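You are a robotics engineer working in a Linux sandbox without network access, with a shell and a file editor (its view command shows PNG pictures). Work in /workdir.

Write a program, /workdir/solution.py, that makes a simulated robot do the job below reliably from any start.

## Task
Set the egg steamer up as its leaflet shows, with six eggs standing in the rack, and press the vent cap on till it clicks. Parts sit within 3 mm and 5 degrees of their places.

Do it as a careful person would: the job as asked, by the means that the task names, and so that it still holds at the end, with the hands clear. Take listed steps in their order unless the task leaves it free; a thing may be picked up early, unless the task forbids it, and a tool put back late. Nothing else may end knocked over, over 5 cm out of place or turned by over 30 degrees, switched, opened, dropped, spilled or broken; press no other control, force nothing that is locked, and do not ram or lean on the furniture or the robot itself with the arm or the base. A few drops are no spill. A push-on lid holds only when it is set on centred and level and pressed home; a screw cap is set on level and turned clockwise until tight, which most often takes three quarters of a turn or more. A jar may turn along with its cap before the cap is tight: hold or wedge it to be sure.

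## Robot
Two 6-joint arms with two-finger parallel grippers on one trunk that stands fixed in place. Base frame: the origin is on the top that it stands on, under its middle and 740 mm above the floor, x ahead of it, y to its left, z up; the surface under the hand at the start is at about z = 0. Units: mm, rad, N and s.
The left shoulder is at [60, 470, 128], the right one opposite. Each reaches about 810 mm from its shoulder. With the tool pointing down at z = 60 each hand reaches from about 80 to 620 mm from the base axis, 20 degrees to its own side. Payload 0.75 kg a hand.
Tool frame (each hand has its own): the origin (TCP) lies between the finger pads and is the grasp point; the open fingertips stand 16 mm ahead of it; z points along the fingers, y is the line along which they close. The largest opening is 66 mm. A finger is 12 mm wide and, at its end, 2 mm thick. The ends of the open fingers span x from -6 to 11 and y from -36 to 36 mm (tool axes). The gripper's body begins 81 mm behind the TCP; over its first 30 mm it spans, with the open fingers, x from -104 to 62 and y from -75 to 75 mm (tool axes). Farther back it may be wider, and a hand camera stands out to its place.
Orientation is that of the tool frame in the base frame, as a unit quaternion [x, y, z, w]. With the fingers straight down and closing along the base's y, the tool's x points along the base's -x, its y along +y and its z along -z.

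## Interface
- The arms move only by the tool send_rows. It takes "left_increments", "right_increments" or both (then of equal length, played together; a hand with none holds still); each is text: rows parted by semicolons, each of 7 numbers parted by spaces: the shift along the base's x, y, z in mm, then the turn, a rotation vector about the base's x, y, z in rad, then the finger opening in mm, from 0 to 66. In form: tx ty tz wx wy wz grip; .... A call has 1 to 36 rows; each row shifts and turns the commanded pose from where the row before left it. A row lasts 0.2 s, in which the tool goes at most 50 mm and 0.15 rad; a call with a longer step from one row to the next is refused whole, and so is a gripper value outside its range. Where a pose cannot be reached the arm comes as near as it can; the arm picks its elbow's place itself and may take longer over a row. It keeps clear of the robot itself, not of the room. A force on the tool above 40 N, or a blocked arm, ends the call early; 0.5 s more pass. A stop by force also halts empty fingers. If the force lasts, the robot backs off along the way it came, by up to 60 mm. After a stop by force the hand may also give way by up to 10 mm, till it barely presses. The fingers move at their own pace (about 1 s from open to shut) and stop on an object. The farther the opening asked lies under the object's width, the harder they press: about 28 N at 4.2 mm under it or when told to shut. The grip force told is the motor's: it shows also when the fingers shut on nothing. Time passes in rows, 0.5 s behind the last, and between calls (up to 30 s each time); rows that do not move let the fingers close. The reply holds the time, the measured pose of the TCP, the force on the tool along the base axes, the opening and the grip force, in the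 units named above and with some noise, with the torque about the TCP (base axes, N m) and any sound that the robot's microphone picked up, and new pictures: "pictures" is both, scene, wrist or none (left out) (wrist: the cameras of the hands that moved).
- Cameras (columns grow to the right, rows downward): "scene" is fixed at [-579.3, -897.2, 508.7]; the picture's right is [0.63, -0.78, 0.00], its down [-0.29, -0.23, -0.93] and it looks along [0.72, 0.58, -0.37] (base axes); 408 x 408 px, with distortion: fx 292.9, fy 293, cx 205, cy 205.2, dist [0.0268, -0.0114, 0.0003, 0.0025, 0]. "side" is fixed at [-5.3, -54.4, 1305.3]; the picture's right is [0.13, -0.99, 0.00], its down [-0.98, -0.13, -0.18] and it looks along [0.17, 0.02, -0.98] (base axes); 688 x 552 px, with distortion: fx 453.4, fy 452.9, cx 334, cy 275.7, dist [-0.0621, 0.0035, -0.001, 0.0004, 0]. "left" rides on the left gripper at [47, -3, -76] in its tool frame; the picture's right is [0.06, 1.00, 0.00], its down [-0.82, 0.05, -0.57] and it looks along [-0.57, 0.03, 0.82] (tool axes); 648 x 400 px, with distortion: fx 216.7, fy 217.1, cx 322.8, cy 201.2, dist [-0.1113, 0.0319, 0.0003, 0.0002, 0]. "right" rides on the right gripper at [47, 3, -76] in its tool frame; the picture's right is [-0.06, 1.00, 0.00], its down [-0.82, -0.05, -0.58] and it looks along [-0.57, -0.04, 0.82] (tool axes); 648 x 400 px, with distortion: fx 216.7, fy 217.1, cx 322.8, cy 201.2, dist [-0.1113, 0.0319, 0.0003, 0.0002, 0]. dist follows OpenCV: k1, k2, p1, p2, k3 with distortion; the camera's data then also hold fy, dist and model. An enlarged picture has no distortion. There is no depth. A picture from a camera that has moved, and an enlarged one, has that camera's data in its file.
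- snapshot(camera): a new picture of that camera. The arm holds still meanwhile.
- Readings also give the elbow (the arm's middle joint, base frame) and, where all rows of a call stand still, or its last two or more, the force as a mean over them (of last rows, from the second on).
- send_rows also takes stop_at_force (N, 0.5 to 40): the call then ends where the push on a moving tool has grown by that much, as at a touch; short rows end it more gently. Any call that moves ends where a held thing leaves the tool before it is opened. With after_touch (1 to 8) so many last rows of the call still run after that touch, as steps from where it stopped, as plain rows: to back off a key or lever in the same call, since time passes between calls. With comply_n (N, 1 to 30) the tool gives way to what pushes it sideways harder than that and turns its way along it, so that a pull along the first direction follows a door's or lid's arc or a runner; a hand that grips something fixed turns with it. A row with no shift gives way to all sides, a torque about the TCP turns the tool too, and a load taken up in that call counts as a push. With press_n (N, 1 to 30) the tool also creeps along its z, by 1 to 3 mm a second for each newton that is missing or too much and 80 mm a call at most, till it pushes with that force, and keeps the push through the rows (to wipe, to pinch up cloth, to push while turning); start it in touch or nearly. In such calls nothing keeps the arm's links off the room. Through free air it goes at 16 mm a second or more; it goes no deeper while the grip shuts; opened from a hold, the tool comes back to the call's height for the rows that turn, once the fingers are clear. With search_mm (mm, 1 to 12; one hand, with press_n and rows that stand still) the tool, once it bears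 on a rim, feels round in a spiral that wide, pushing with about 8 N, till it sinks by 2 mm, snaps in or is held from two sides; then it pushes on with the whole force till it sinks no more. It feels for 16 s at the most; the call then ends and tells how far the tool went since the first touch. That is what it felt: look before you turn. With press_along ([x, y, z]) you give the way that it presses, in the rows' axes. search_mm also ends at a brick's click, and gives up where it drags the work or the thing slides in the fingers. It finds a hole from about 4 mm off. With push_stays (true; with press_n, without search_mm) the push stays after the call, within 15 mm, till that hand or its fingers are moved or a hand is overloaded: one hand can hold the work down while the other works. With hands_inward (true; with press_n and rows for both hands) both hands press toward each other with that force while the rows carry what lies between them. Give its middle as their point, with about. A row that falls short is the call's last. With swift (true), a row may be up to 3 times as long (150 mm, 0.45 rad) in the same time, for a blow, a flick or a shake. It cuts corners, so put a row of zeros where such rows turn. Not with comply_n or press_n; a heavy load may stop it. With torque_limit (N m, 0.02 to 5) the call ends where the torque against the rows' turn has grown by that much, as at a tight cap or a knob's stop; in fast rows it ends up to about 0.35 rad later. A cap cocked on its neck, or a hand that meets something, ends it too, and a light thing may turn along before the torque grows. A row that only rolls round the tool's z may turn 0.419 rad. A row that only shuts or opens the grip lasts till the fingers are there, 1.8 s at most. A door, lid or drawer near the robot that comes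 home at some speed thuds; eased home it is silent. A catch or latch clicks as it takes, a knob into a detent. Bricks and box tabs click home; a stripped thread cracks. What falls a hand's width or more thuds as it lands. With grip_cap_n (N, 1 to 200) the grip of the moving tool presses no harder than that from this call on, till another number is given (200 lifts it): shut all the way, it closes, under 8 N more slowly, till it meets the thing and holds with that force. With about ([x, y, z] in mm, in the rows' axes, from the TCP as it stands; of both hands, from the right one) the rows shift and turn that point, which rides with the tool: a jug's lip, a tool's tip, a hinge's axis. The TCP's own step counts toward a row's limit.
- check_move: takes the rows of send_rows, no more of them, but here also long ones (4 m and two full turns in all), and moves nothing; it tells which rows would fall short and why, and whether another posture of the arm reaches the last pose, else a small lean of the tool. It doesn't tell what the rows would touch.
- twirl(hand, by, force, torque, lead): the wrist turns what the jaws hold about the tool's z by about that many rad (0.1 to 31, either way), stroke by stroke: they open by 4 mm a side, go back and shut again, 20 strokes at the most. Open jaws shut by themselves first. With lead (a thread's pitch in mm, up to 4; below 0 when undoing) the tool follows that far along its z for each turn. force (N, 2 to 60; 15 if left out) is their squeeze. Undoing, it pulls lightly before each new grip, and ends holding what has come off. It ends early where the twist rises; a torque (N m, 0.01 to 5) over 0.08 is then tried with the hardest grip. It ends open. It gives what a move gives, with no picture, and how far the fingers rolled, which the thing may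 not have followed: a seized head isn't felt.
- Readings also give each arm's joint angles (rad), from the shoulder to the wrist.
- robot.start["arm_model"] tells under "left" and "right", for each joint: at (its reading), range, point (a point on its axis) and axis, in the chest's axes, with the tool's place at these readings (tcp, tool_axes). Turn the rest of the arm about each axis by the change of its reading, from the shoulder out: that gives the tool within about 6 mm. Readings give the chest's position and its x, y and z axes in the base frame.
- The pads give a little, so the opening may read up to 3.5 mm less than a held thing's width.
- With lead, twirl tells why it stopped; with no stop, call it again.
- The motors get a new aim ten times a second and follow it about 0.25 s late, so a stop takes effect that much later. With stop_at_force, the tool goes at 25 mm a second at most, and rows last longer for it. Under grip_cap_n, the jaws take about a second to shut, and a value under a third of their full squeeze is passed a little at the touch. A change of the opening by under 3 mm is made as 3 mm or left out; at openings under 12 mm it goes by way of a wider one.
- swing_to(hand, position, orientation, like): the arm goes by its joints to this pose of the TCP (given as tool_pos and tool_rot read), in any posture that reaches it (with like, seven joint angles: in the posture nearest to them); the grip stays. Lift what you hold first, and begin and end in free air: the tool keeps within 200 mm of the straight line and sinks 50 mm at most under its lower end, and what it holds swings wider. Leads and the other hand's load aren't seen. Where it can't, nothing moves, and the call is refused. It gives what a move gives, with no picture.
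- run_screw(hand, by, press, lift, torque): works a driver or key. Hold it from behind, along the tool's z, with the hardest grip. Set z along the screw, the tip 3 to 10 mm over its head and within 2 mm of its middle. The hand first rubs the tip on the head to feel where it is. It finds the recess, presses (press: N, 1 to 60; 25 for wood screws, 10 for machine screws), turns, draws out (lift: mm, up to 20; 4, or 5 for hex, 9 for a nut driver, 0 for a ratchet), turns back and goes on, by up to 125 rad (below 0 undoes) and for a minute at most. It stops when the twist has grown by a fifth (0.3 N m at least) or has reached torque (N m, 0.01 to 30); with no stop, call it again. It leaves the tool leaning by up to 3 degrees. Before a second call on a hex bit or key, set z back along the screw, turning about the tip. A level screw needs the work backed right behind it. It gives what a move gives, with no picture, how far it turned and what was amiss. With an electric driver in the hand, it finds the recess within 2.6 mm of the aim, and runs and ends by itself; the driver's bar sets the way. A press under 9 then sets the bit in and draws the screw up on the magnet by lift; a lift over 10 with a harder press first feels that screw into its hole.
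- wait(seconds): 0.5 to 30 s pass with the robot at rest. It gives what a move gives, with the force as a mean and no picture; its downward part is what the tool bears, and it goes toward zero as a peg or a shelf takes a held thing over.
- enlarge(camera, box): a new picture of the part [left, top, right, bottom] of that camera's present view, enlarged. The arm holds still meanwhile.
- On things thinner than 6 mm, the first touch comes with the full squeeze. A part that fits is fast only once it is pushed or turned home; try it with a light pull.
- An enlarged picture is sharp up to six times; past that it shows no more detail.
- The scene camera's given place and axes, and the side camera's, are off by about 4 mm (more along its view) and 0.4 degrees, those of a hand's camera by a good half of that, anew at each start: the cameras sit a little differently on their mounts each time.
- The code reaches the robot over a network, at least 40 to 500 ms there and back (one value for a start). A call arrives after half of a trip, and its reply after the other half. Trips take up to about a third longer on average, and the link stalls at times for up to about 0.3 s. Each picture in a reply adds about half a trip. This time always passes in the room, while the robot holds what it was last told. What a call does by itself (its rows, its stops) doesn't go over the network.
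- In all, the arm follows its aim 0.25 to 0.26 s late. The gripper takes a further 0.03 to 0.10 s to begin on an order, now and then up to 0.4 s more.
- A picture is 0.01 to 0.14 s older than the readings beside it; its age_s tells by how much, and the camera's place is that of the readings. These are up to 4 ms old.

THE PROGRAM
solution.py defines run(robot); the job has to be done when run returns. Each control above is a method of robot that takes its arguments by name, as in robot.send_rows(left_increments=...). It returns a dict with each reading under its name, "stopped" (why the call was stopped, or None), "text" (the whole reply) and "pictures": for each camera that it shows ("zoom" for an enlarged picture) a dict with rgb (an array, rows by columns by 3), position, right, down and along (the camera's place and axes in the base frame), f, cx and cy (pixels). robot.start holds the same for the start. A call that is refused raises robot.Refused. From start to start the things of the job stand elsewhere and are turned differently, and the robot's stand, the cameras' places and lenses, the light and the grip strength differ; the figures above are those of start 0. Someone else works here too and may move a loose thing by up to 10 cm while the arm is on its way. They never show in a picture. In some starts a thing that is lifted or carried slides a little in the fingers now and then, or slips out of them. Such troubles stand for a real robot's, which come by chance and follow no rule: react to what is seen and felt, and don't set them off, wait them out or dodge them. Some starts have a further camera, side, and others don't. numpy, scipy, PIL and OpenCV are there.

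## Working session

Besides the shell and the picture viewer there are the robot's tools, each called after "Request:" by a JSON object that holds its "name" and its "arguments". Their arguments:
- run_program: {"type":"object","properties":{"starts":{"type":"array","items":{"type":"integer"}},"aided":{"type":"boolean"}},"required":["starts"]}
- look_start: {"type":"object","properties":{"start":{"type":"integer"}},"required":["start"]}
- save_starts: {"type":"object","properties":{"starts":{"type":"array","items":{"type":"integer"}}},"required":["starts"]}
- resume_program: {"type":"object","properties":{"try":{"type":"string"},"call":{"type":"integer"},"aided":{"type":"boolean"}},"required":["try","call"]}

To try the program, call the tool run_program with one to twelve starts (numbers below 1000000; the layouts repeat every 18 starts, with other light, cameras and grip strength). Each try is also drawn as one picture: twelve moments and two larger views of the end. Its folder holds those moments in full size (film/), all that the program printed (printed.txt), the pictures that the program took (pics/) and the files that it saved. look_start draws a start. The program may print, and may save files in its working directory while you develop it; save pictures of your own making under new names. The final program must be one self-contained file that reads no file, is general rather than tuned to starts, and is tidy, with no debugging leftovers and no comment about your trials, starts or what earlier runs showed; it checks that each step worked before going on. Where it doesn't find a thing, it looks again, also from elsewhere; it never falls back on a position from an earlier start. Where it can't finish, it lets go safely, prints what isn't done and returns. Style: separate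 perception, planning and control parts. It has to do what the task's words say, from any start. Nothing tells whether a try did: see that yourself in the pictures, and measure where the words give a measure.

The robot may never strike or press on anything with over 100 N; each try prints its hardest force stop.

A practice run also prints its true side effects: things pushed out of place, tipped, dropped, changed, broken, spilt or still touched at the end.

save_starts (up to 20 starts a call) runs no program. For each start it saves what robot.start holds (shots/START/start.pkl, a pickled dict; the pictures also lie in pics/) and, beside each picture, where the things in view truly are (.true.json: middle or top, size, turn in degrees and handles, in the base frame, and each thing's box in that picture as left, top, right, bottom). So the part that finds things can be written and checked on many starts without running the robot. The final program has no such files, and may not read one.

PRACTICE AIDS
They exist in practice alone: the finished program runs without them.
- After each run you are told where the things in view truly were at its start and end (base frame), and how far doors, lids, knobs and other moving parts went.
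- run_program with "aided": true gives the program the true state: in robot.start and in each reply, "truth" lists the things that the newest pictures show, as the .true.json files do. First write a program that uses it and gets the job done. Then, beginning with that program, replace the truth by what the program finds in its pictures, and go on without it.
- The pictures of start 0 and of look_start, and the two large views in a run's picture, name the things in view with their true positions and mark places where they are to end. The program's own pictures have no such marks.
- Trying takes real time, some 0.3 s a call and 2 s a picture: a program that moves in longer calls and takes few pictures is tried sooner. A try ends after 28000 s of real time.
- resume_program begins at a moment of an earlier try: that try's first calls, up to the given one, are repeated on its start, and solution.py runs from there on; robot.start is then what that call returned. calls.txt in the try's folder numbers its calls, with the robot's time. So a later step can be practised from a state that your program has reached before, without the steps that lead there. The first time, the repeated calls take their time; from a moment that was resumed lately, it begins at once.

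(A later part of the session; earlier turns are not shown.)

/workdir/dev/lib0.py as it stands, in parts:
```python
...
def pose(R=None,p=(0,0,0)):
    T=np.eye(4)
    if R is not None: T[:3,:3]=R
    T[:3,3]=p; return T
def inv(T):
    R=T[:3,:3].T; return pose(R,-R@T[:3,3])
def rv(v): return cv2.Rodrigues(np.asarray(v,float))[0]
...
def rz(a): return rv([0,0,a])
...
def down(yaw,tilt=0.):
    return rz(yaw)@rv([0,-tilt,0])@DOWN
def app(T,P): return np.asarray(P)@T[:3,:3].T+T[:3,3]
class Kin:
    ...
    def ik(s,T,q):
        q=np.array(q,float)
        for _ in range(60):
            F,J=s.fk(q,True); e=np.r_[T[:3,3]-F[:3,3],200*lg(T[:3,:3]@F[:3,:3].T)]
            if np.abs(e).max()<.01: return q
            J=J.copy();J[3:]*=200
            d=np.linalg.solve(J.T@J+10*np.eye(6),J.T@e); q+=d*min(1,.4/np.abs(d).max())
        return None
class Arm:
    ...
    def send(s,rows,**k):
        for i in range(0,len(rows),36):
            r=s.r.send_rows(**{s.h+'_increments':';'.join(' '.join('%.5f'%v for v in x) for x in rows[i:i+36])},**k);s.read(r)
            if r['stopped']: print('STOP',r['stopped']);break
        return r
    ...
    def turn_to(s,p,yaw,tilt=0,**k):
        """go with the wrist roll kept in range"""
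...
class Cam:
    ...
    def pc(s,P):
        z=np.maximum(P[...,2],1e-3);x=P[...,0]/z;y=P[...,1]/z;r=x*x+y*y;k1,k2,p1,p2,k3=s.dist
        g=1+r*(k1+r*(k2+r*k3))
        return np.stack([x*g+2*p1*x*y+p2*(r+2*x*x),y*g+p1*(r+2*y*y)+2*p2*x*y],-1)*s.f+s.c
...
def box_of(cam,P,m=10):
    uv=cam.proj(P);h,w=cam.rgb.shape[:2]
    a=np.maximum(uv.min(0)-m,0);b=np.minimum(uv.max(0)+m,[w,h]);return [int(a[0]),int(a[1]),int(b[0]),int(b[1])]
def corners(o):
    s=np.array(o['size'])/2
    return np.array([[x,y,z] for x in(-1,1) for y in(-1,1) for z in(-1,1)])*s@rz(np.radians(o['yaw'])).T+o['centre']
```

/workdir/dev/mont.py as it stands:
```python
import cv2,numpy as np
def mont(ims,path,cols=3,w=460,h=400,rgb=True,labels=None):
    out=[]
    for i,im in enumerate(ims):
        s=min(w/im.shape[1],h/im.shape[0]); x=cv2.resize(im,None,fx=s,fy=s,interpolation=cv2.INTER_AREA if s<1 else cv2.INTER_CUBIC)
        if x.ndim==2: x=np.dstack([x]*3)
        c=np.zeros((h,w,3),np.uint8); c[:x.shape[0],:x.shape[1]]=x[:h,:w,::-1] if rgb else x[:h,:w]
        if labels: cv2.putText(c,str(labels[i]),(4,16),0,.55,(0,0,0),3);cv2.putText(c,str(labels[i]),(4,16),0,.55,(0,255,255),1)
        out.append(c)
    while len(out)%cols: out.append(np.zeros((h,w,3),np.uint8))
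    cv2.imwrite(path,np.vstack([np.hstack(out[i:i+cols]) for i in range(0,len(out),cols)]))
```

View /workdir/tmp/m0.png

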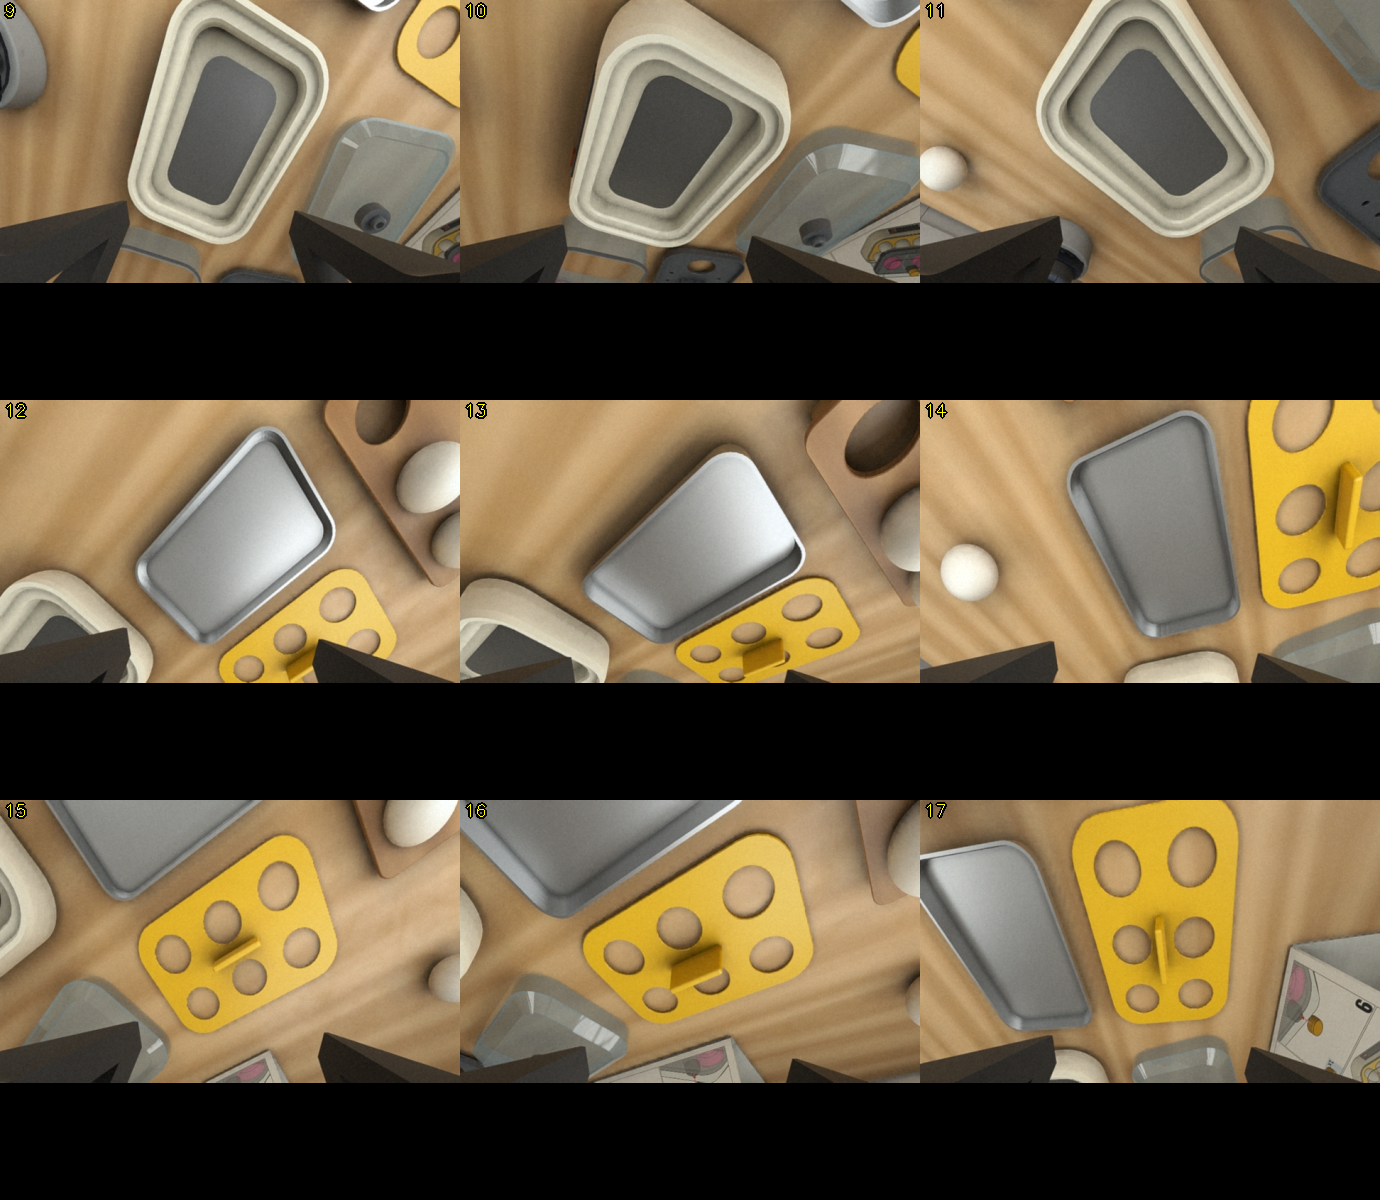

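View /workdir/tmp/m1.png

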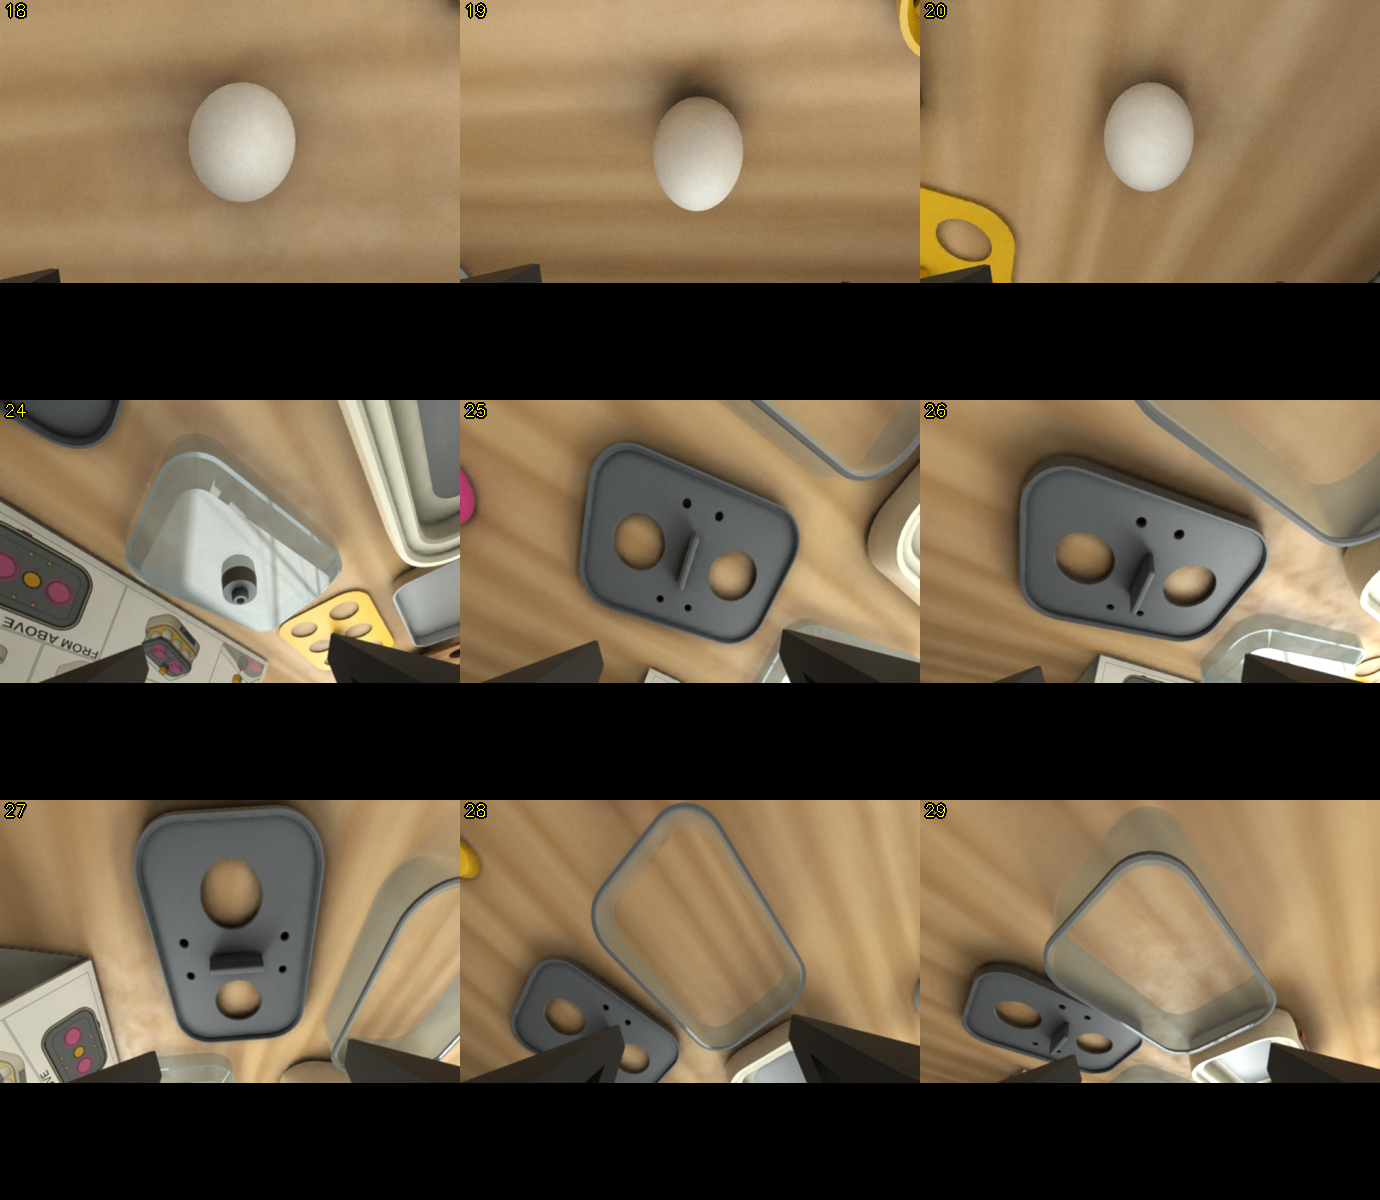

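View /workdir/tmp/m2.png

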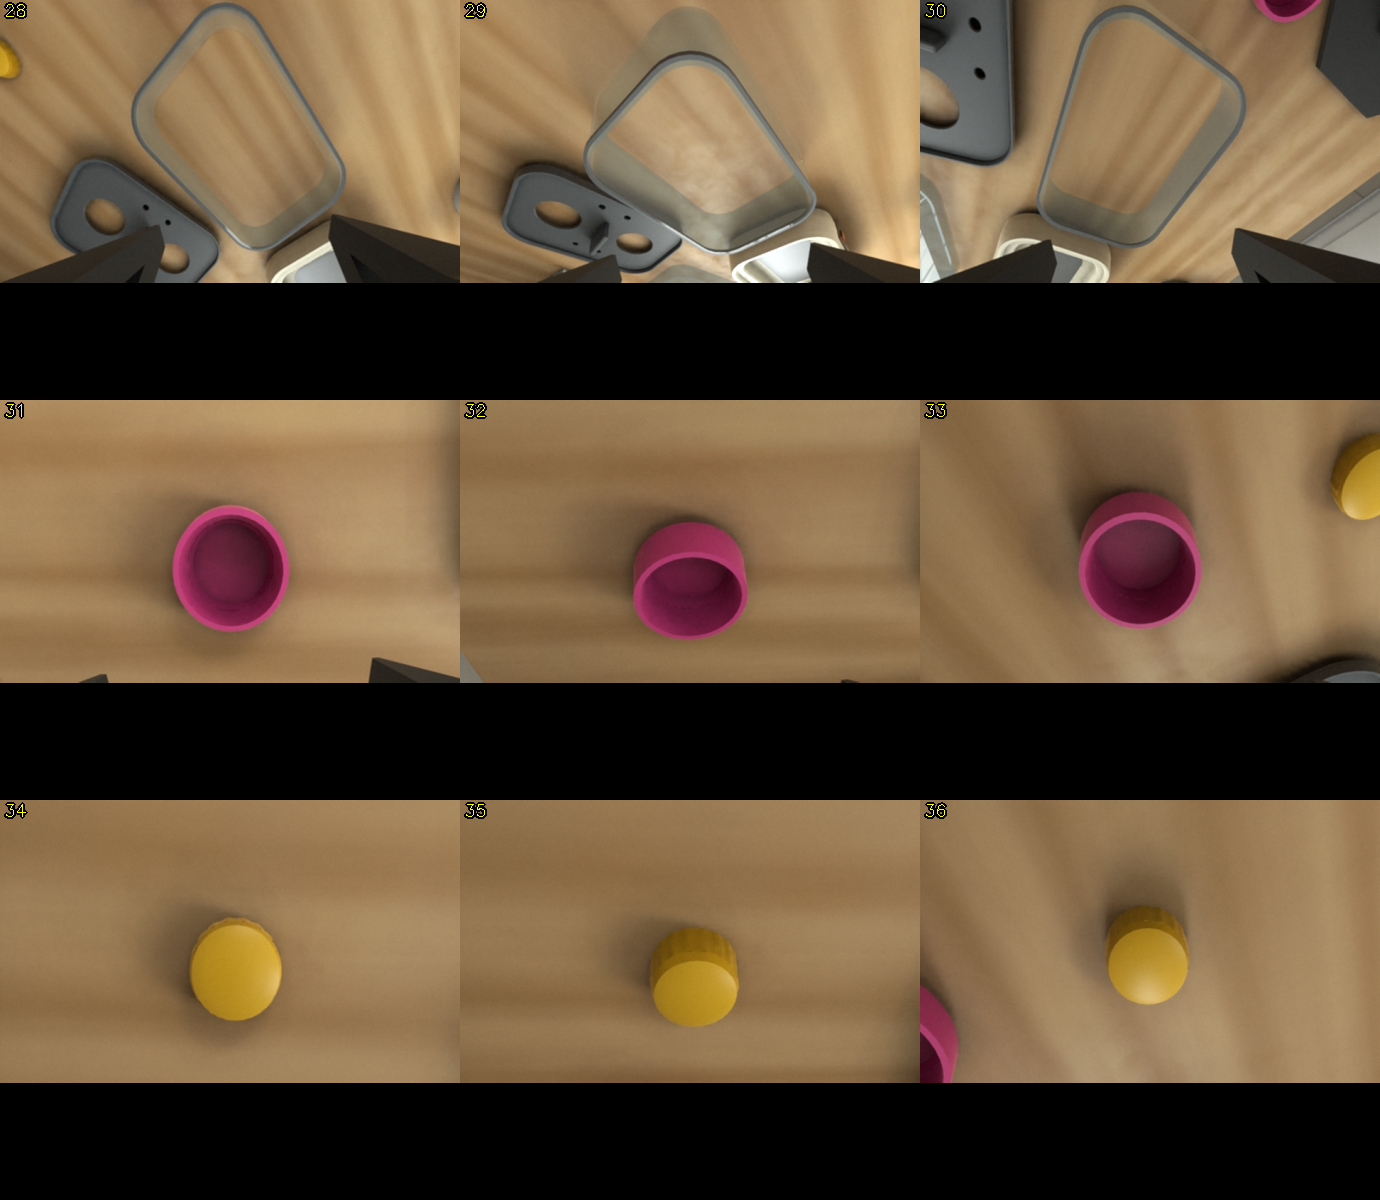

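```bash
cd /workdir; cat > dev/fit0.py <<'E'
from lib0 import *
from scipy.ndimage import map_coordinates
def rrect(a,b,r,z,step=3.):
    """points, tangents, outward normals of a rounded rectangle with half sizes a,b"""
    P=[];N=[]
    for k,(sx,sy) in enumerate(((1,1),(-1,1),(-1,-1),(1,-1))):
        n=max(3,int(r*np.pi/2/step)); t=k*np.pi/2+(np.arange(n)+.5)/n*np.pi/2
        nn=np.c_[np.cos(t),np.sin(t)]; c=np.array([sx*(a-r),sy*(b-r)]); P.append(c+r*nn);N.append(nn)
        e=np.array([np.cos((k+1)*np.pi/2),np.sin((k+1)*np.pi/2)]); L=2*((a-r) if k%2==0 else (b-r))
        n=int(L/step)
        if n:
            u=(np.arange(n)+.5)/n*L; P.append(c+r*e+u[:,None]*np.array([-e[1],e[0]])); N.append(np.tile(e,(n,1)))
    P=np.vstack(P);N=np.vstack(N)
    return np.c_[P,np.full(len(P),z)],np.c_[-N[:,1],N[:,0],np.zeros(len(P))]
def circ(R,z,c=(0,0),step=2.):
    P,T=rrect(R,R,R,z,step);P[:,:2]+=c;return P,T
def cat(*cs): return np.vstack([c[0] for c in cs]),np.vstack([c[1] for c in cs])
def grads(cam,s):
    if not hasattr(cam,'g'): cam.g={}
    if s not in cam.g:
        im=np.sqrt(cam.rgb.astype(np.float32)+8)*16; im=cv2.GaussianBlur(im,(0,0),s)
        cam.g[s]=np.dstack([cv2.Sobel(im,-1,1,0)/8*s,cv2.Sobel(im,-1,0,1)/8*s])
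    return cam.g[s]
def samp(G,uv):
    sh=uv.shape[:-1]; m=uv.reshape(-1,2).astype(np.float32); n=len(m); W=1000; pad=(-n)%W
    m=np.vstack([m,np.zeros((pad,2),np.float32)]).reshape(-1,W,2)
    o=np.concatenate([cv2.remap(G[...,i:i+3],m,None,cv2.INTER_LINEAR) for i in range(0,G.shape[2],3)],-1)
    return o.reshape(-1,o.shape[-1])[:n].reshape(*sh,-1)
def pn(cam,Tco,P,Tn):
    Pc=app(Tco,P);uv=cam.pc(Pc);t=cam.pc(app(Tco,P+Tn*.3))-uv;t/=np.linalg.norm(t,axis=-1,keepdims=True)+1e-9
    return Pc,uv,np.stack([-t[...,1],t[...,0]],-1)
def resp(cam,uv,n,s):
    g=samp(grads(cam,s),uv);gn=g[...,:3]*n[...,:1]+g[...,3:]*n[...,1:];gt=g[...,:3]*n[...,1:]-g[...,3:]*n[...,:1]
    return np.maximum(np.linalg.norm(gn,axis=-1)-np.linalg.norm(gt,axis=-1),0)
def score(cam,Tco,M,s):
    Pc,uv,n=pn(cam,Tco,*M);r=resp(cam,uv,n,s);return np.mean(r/(r+3))
def meas(cam,Tco,M,R,s=1.):
    Pc,uv,n=pn(cam,Tco,*M);o=np.arange(-R,R+.01,.5)
    r=resp(cam,uv[:,None]+o[None,:,None]*n[:,None],n[:,None],s)
    pk=np.zeros_like(r);pk[:,1:-1]=np.where((r[:,1:-1]>=r[:,:-2])&(r[:,1:-1]>r[:,2:]),r[:,1:-1],0)
    w=pk/(pk+3)*np.exp(-.5*(o/(R*.5))**2);k=np.clip(w.argmax(1),1,len(o)-2);i=np.arange(len(k))
    a,b,c=r[i,k-1],r[i,k],r[i,k+1];d=o[k]+.25*(a-c)/np.minimum(a-2*b+c,-1e-6)
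    return Pc,uv,n,np.clip(d,-R,R),(pk/(pk+3))[i,k]
def refine(cam,Tco,M,Rs=(8,6,4,3,3,2,2,2),s=1.):
    for R in Rs:
      for _ in range(2):
        Pc,uv,n,d,w=meas(cam,Tco,M,R,s);c=Tco[:3,3]
        J=np.stack([((cam.pc(Pc+e*.01)-uv)*n).sum(1)/.01 for e in np.eye(3)],1);J=np.c_[J,np.cross(Pc-c,J)]
        x=np.zeros(6)
        for _ in range(4):
            W=w/(1+((d-J@x)/(R*.25))**2);x=np.linalg.solve((J.T*W)@J+np.diag([1e-3]*3+[50]*3),(J.T*W)@d)
        Tco=pose(rv(x[3:])@Tco[:3,:3],c+x[:3])
    return Tco
def coarse(cam,Tco,M,rng=40):
    best=(-1,None);c=Tco[:3,3]
    Pc,uv,n=pn(cam,Tco,*M);k=slice(None,None,3);o=np.arange(-rng,rng+1,2.);O=np.stack(np.meshgrid(o,o),-1).reshape(-1,2)
    for yaw in(-.06,-.03,0,.03,.06):
      for sc in(.96,1,1.04):
        T=Tco@pose(rz(yaw));T[:3,3]*=sc;Pc,uv,n=pn(cam,T,*M)
        r=resp(cam,uv[k][None]+O[:,None],n[k][None],2.);r=(r/(r+3)).mean(1);j=r.argmax()
        if r[j]>best[0]:
            u0=cam.pc(T[:3,3]);a=np.r_[(u0-cam.c)/cam.f,1];b=np.r_[(u0+O[j]-cam.c)/cam.f,1];a/=np.linalg.norm(a);b/=np.linalg.norm(b)
            best=(r[j],pose(rv(np.cross(a,b)))@T)
    return best[1]
def draw(cam,Tco,M,k=2,im=None,col=(255,0,0)):
    if im is None: im=cv2.resize(cam.rgb,None,fx=k,fy=k,interpolation=cv2.INTER_CUBIC)
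    for u in cam.pc(app(Tco,M[0])):
        if np.abs(u).max()<5000: cv2.circle(im,tuple(int(v) for v in np.round(((u+.5)*k-.5)*16)),12,col,-1,cv2.LINE_AA,4)
    return im
def T_of(o): return pose(rz(np.radians(o['yaw'])),[*o['centre'][:2],o['foot_top_z'][0]])
def rectify(cam,T,z,a,b,k=4):
    X,Y=np.meshgrid(np.arange(-a*k,a*k)/k,np.arange(-b*k,b*k)/k);uv=cam.pc(app(T,np.stack([X,Y,X*0+z],-1)))
    return cv2.remap(cam.rgb,uv.astype(np.float32),None,cv2.INTER_CUBIC)
E
cat > tmp/t1.py <<'E'
import sys;sys.path.insert(0,'dev')
from fit0 import *;from mont import *
L=pickle.load(open('runs/005_start1/log.pkl','rb'))
ims=[]
for i,z in((0,51),(1,19),(2,3),(3,60),(4,12),(6,30)):
    c=Cam(L[i]['zoom']);im=rectify(c,inv(c.T)@T_of(L[i]['o']),z,115,85,3)
    for x in range(-100,101,10): cv2.line(im,(345+x*3,250),(345+x*3,260 if x%50 else 270),(255,0,0),1)
    for x in range(-80,81,10): cv2.line(im,(340,255+x*3),(350 if x%50 else 360,255+x*3),(255,0,0),1)
    ims.append(im)
mont(ims,'tmp/a.png',2,690,510)
E
python3 tmp/t1.py
```

```text
(no output)
```

View /workdir/tmp/a.png

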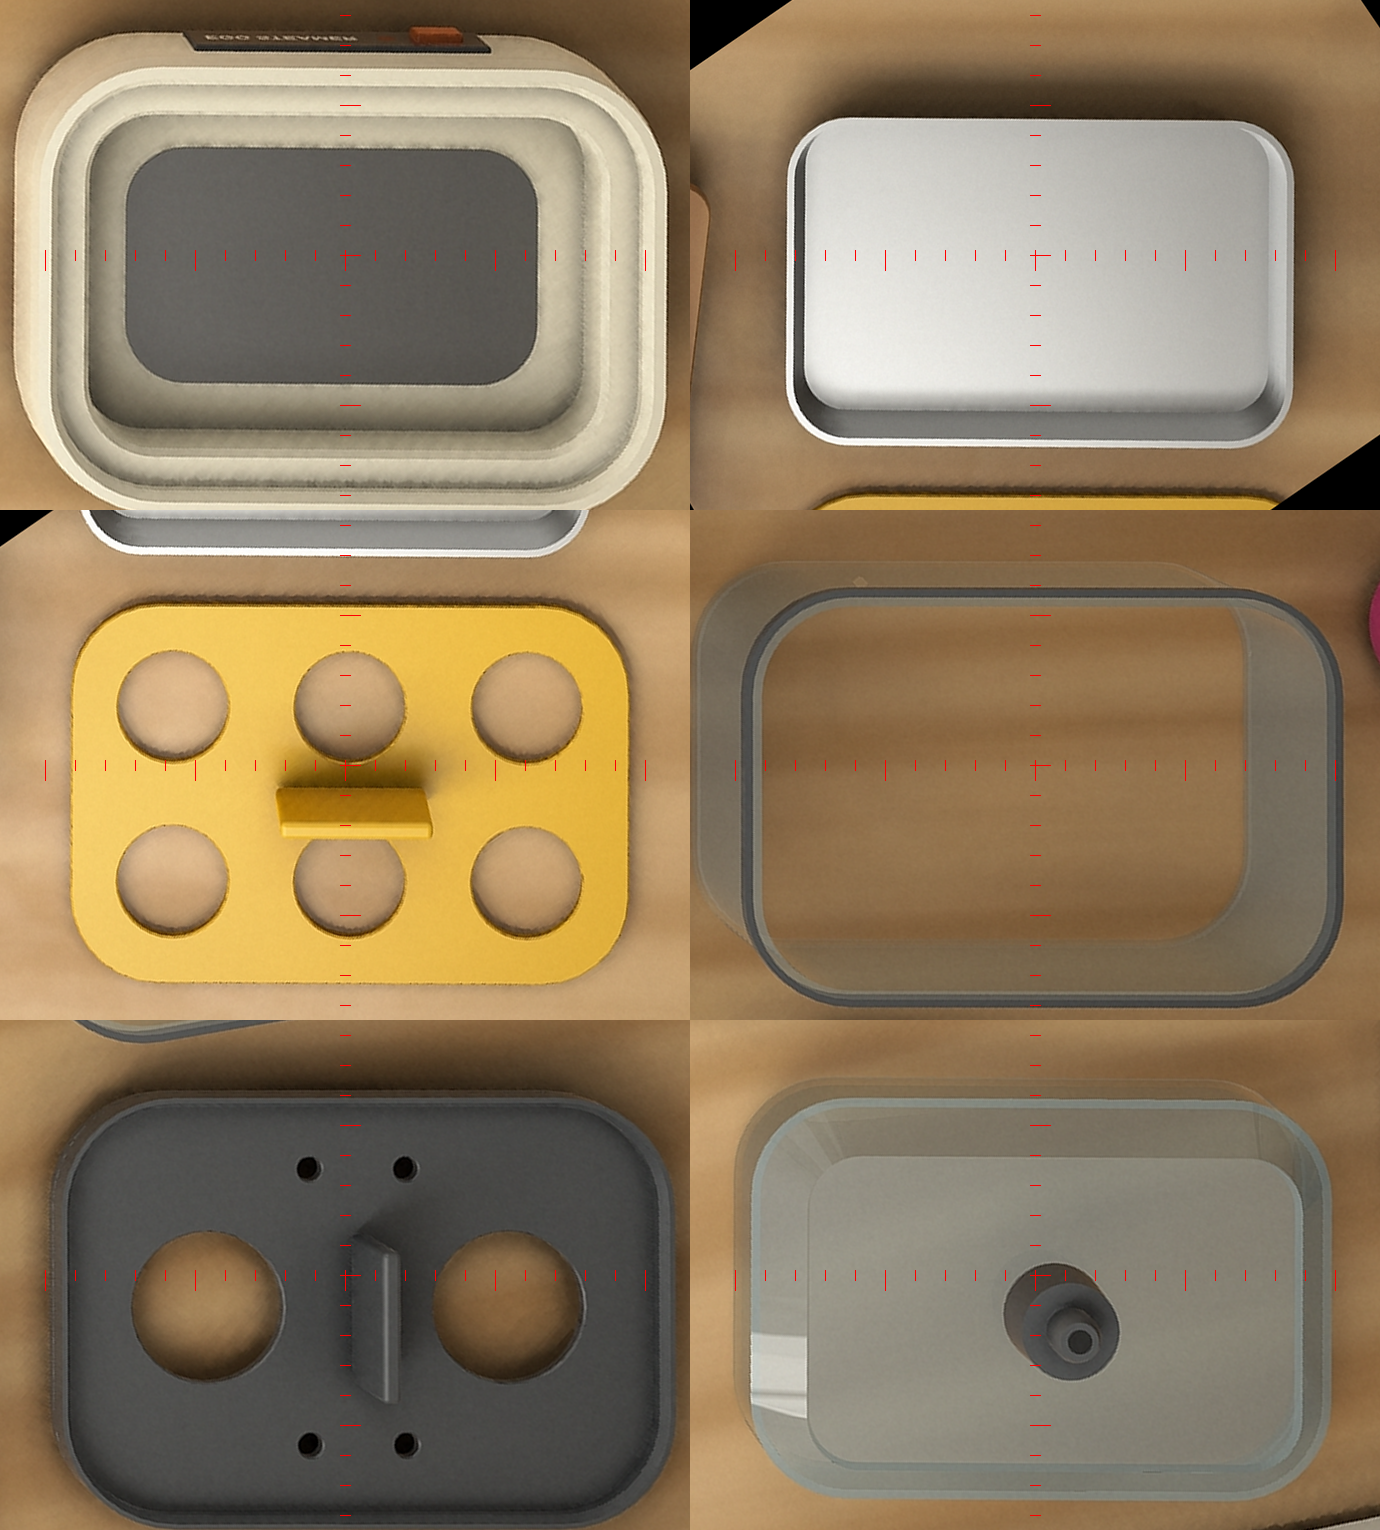

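```bash
cd /workdir; cat > solution.py <<'E'
import sys; sys.path.insert(0,'/workdir/dev')
from lib0 import *
def run(robot):
    A={h:Arm(robot,h) for h in('left','right')}
    tr=robot.start['truth']; log=[]
    A['left'].turn_to([300,600,300],0.3); A['right'].turn_to([300,-600,300],-0.3)
    for cn in('scene','side'):
      side=Cam(robot.start['pictures'][cn])
      for o in tr:
        if 'leaflet' in o['name'] or 'funnel' in o['name'] or (o['name']=='white egg' and not o['tilt']): continue
        b=box_of(side,corners(o),4)
        try:
            r=robot.enlarge(camera=cn,box=b); log.append(dict(name=o['name'],o=o,cam=cn,zoom=r['pictures']['zoom']))
        except robot.Refused as e: print(e)
    def look(h,o,yaw,dist,el,dz=0,sz=None):
        a=A[h]; c=np.array(o['centre'],float)+[0,0,dz]
        tilt=np.radians(90-el-9)
        R=down(yaw,tilt); d=np.array([np.cos(yaw)*np.cos(np.radians(el)),np.sin(yaw)*np.cos(np.radians(el)),-np.sin(np.radians(el))])
        p=c-d*dist-R@[47,0,-76]
        if a.kin.ik(pose(R,p),a.q) is None: print('no ik',o['name'],yaw); return
        r=a.turn_to(p,yaw,tilt)
        r=a.send([np.r_[np.zeros(6),66]]*2,pictures='wrist')
        cam=Cam(r['pictures'][h]); b=box_of(cam,corners(dict(o,centre=c,size=sz or o['size'])),20)
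        z=robot.enlarge(camera=h,box=b)
        log.append(dict(name=o['name'],o=o,cam=h,full=r['pictures'][h],zoom=z['pictures']['zoom'],T=a.T,q=a.q,cmd=a.cmd.copy(),F=a.F,tq=a.tq))
    g=lambda n,i=0:[o for o in tr if o['name']==n][i]
    if abs(g('steamer base')['centre'][1]+202)<3:
        h='right';sh=A[h].kin.pt[1]
        o=g('steamer lid'); az=np.arctan2(o['centre'][1]-sh[1],o['centre'][0]-sh[0])
        look(h,o,az,300,81);look(h,o,az+1.2,300,65);look(h,o,az-.6,300,55);look(h,o,az,160,80,20,[40,40,40]);look(h,o,az,180,30,20,[40,40,40]);look(h,o,az,300,30)
        o=g('steamer base'); az=np.arctan2(o['centre'][1]-sh[1],o['centre'][0]-sh[0])
        look(h,o,az,300,81);look(h,o,az-1,300,60);look(h,o,az,200,70);look(h,o,az+.5,260,50)
    pickle.dump(log,open('log.pkl','wb'))
E
```

```text
(no output)
```

Request:
{"name": "run_program", "arguments": {"starts": [2,10], "aided": true}}

```text
start 2: the program ran to its end; ended at 59 s after 50 calls; force stops 0; side effects: none; picture: runs/006_start2/film.png
truly, at the start (base frame, mm): steamer base middle [231.0, -202.0, 26.0], turned 84.0 degrees; water dish middle [211.0, 10.0, 10.0], turned 0.0 degrees; egg rack middle [446.0, 18.0, 17.0], turned -83.0 degrees; clear collar middle [252.0, -451.0, 30.0], turned -81.0 degrees; upper tier middle [448.0, -449.0, 18.0], turned -92.0 degrees; omelette cup middle [138.0, -646.0, 13.0], turned 92.0 degrees; omelette cup middle [289.0, -665.0, 13.0], turned 80.0 degrees; steamer lid middle [447.0, -217.0, 32.0], turned -93.0 degrees; white egg middle [282.0, 267.0, 36.0], turned 2.0 degrees; white egg middle [516.0, 221.0, 28.0], turned 161.0 degrees; white egg middle [400.0, 271.0, 36.0], turned 2.0 degrees; white egg middle [284.0, 209.0,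 36.0], turned 2.0 degrees; white egg middle [95.0, 206.0, 28.0], turned 58.0 degrees; white egg middle [402.0, 213.0, 36.0], turned 2.0 degrees; vent cap middle [436.0, -690.0, 8.0], turned -175.0 degrees; funnel middle [425.0, 407.0, 61.0], turned -90.0 degrees
truly, at the end (base frame, mm): steamer base middle [231.0, -202.0, 26.0], turned 84.0 degrees; water dish middle [211.0, 10.0, 10.0], turned 0.0 degrees; egg rack middle [446.0, 18.0, 17.0], turned -83.0 degrees; clear collar middle [252.0, -451.0, 30.0], turned -81.0 degrees; upper tier middle [448.0, -449.0, 18.0], turned -92.0 degrees; omelette cup middle [138.0, -646.0, 13.0], turned 92.0 degrees; omelette cup middle [289.0, -665.0, 13.0], turned 80.0 degrees; steamer lid middle [447.0, -217.0, 32.0], turned -93.0 degrees; white egg middle [282.0, 267.0, 36.0], turned 2.0 degrees; white egg middle [516.0, 221.0, 28.0], turned 161.0 degrees; white egg middle [400.0, 271.0, 36.0], turned 2.0 degrees; white egg middle [284.0, 209.0, 36.0], turned 2.0 degrees; white egg middle [95.0, 206.0, 28.0], turned 58.0 degrees; white egg middle [402.0, 213.0, 36.0], turned 2.0 degrees; vent cap middle [436.0, -690.0, 8.0], turned -175.0 degrees; beater middle [425.0, 528.0, 50.0], turned -90.0 degrees

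start 10: the program ran to its end; ended at 8 s after 24 calls; force stops 0; side effects: none; picture: runs/006_start10/film.png
truly, at the start (base frame, mm): steamer base middle [243.0, 9.0, 26.0], turned 176.0 degrees; water dish middle [177.0, 214.0, 10.0], turned 87.0 degrees; egg rack middle [377.0, 225.0, 17.0], turned -103.0 degrees; clear collar middle [178.0, -212.0, 30.0], turned 1.0 degrees; upper tier middle [500.0, -364.0, 18.0], turned -20.0 degrees; omelette cup middle [277.0, -339.0, 13.0], turned -57.0 degrees; omelette cup middle [278.0, -483.0, 13.0], turned -52.0 degrees; steamer lid middle [450.0, -69.0, 32.0], turned -90.0 degrees; white egg middle [290.0, 443.0, 36.0], turned -2.0 degrees; white egg middle [349.0, 441.0, 36.0], turned -2.0 degrees; white egg middle [98.0, 327.0, 22.0], turned 41.0 degrees; white egg middle [287.0, 385.0, 36.0], turned -2.0 degrees; white egg middle [175.0, 394.0, 28.0], turned 15.0 degrees; white egg middle [414.0, 524.0, 28.0], turned -94.0 degrees; vent cap middle [202.0, -430.0, 8.0], turned 99.0 degrees; wooden egg stand middle [348.0, 412.0, 11.0], turned -2.0 degrees
truly, at the end (base frame, mm): steamer base middle [243.0, 9.0, 26.0], turned 176.0 degrees; water dish middle [177.0, 214.0, 10.0], turned 87.0 degrees; egg rack middle [377.0, 225.0, 17.0], turned -103.0 degrees; clear collar middle [178.0, -212.0, 30.0], turned 1.0 degrees; upper tier middle [500.0, -364.0, 18.0], turned -20.0 degrees; omelette cup middle [277.0, -339.0, 13.0], turned -57.0 degrees; omelette cup middle [278.0, -483.0, 13.0], turned -52.0 degrees; steamer lid middle [450.0, -69.0, 32.0], turned -90.0 degrees; white egg middle [290.0, 443.0, 36.0], turned -2.0 degrees; white egg middle [349.0, 441.0, 36.0],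 turned -2.0 degrees; white egg middle [98.0, 327.0, 22.0], turned 41.0 degrees; white egg middle [287.0, 385.0, 36.0], turned -2.0 degrees; white egg middle [175.0, 394.0, 28.0], turned 15.0 degrees; white egg middle [414.0, 524.0, 28.0], turned -94.0 degrees; vent cap middle [202.0, -430.0, 8.0], turned 99.0 degrees; funnel middle [425.0, 607.0, 61.0], turned -90.0 degrees
```

```bash
cd /workdir; python3 -c "
import sys;sys.path.insert(0,'dev')
from mont import *;import pickle
L=pickle.load(open('runs/006_start2/log.pkl','rb'));L2=pickle.load(open('runs/006_start10/log.pkl','rb'))
print([(i,l['name'],l['cam']) for i,l in enumerate(L)],[(i,l['name'],l['cam']) for i,l in enumerate(L2)])
S=[L[i] for i in (0,3,4,6,7,8)]+[l for l in L if l['cam']=='right' and l['name']=='steamer lid'][-4:]+[l for l in L2 if l['name']=='white egg']
mont([l['zoom']['rgb'] for l in S],f'tmp/m0.png',3,460,380)
"
```

```text
[(0, 'steamer base', 'scene'), (1, 'water dish', 'scene'), (2, 'egg rack', 'scene'), (3, 'clear collar', 'scene'), (4, 'upper tier', 'scene'), (5, 'omelette cup', 'scene'), (6, 'omelette cup', 'scene'), (7, 'steamer lid', 'scene'), (8, 'vent cap', 'scene'), (9, 'steamer base', 'side'), (10, 'water dish', 'side'), (11, 'egg rack', 'side'), (12, 'clear collar', 'side'), (13, 'upper tier', 'side'), (14, 'omelette cup', 'side'), (15, 'omelette cup', 'side'), (16, 'steamer lid', 'side'), (17, 'vent cap', 'side'), (18, 'steamer lid', 'right'), (19, 'steamer lid', 'right'), (20, 'steamer lid', 'right'), (21, 'steamer lid', 'right'), (22, 'steamer lid', 'right'), (23, 'steamer lid', 'right'), (24, 'steamer base', 'right'), (25, 'steamer base', 'right'), (26, 'steamer base', 'right'), (27, 'steamer base', 'right')] [(0, 'steamer base', 'scene'), (1, 'water dish', 'scene'), (2, 'egg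 rack', 'scene'), (3, 'clear collar', 'scene'), (4, 'upper tier', 'scene'), (5, 'omelette cup', 'scene'), (6, 'omelette cup', 'scene'), (7, 'steamer lid', 'scene'), (8, 'white egg', 'scene'), (9, 'vent cap', 'scene'), (10, 'wooden egg stand', 'scene'), (11, 'steamer base', 'side'), (12, 'water dish', 'side'), (13, 'egg rack', 'side'), (14, 'clear collar', 'side'), (15, 'upper tier', 'side'), (16, 'omelette cup', 'side'), (17, 'omelette cup', 'side'), (18, 'steamer lid', 'side'), (19, 'white egg', 'side'), (20, 'vent cap', 'side'), (21, 'wooden egg stand', 'side')]
```

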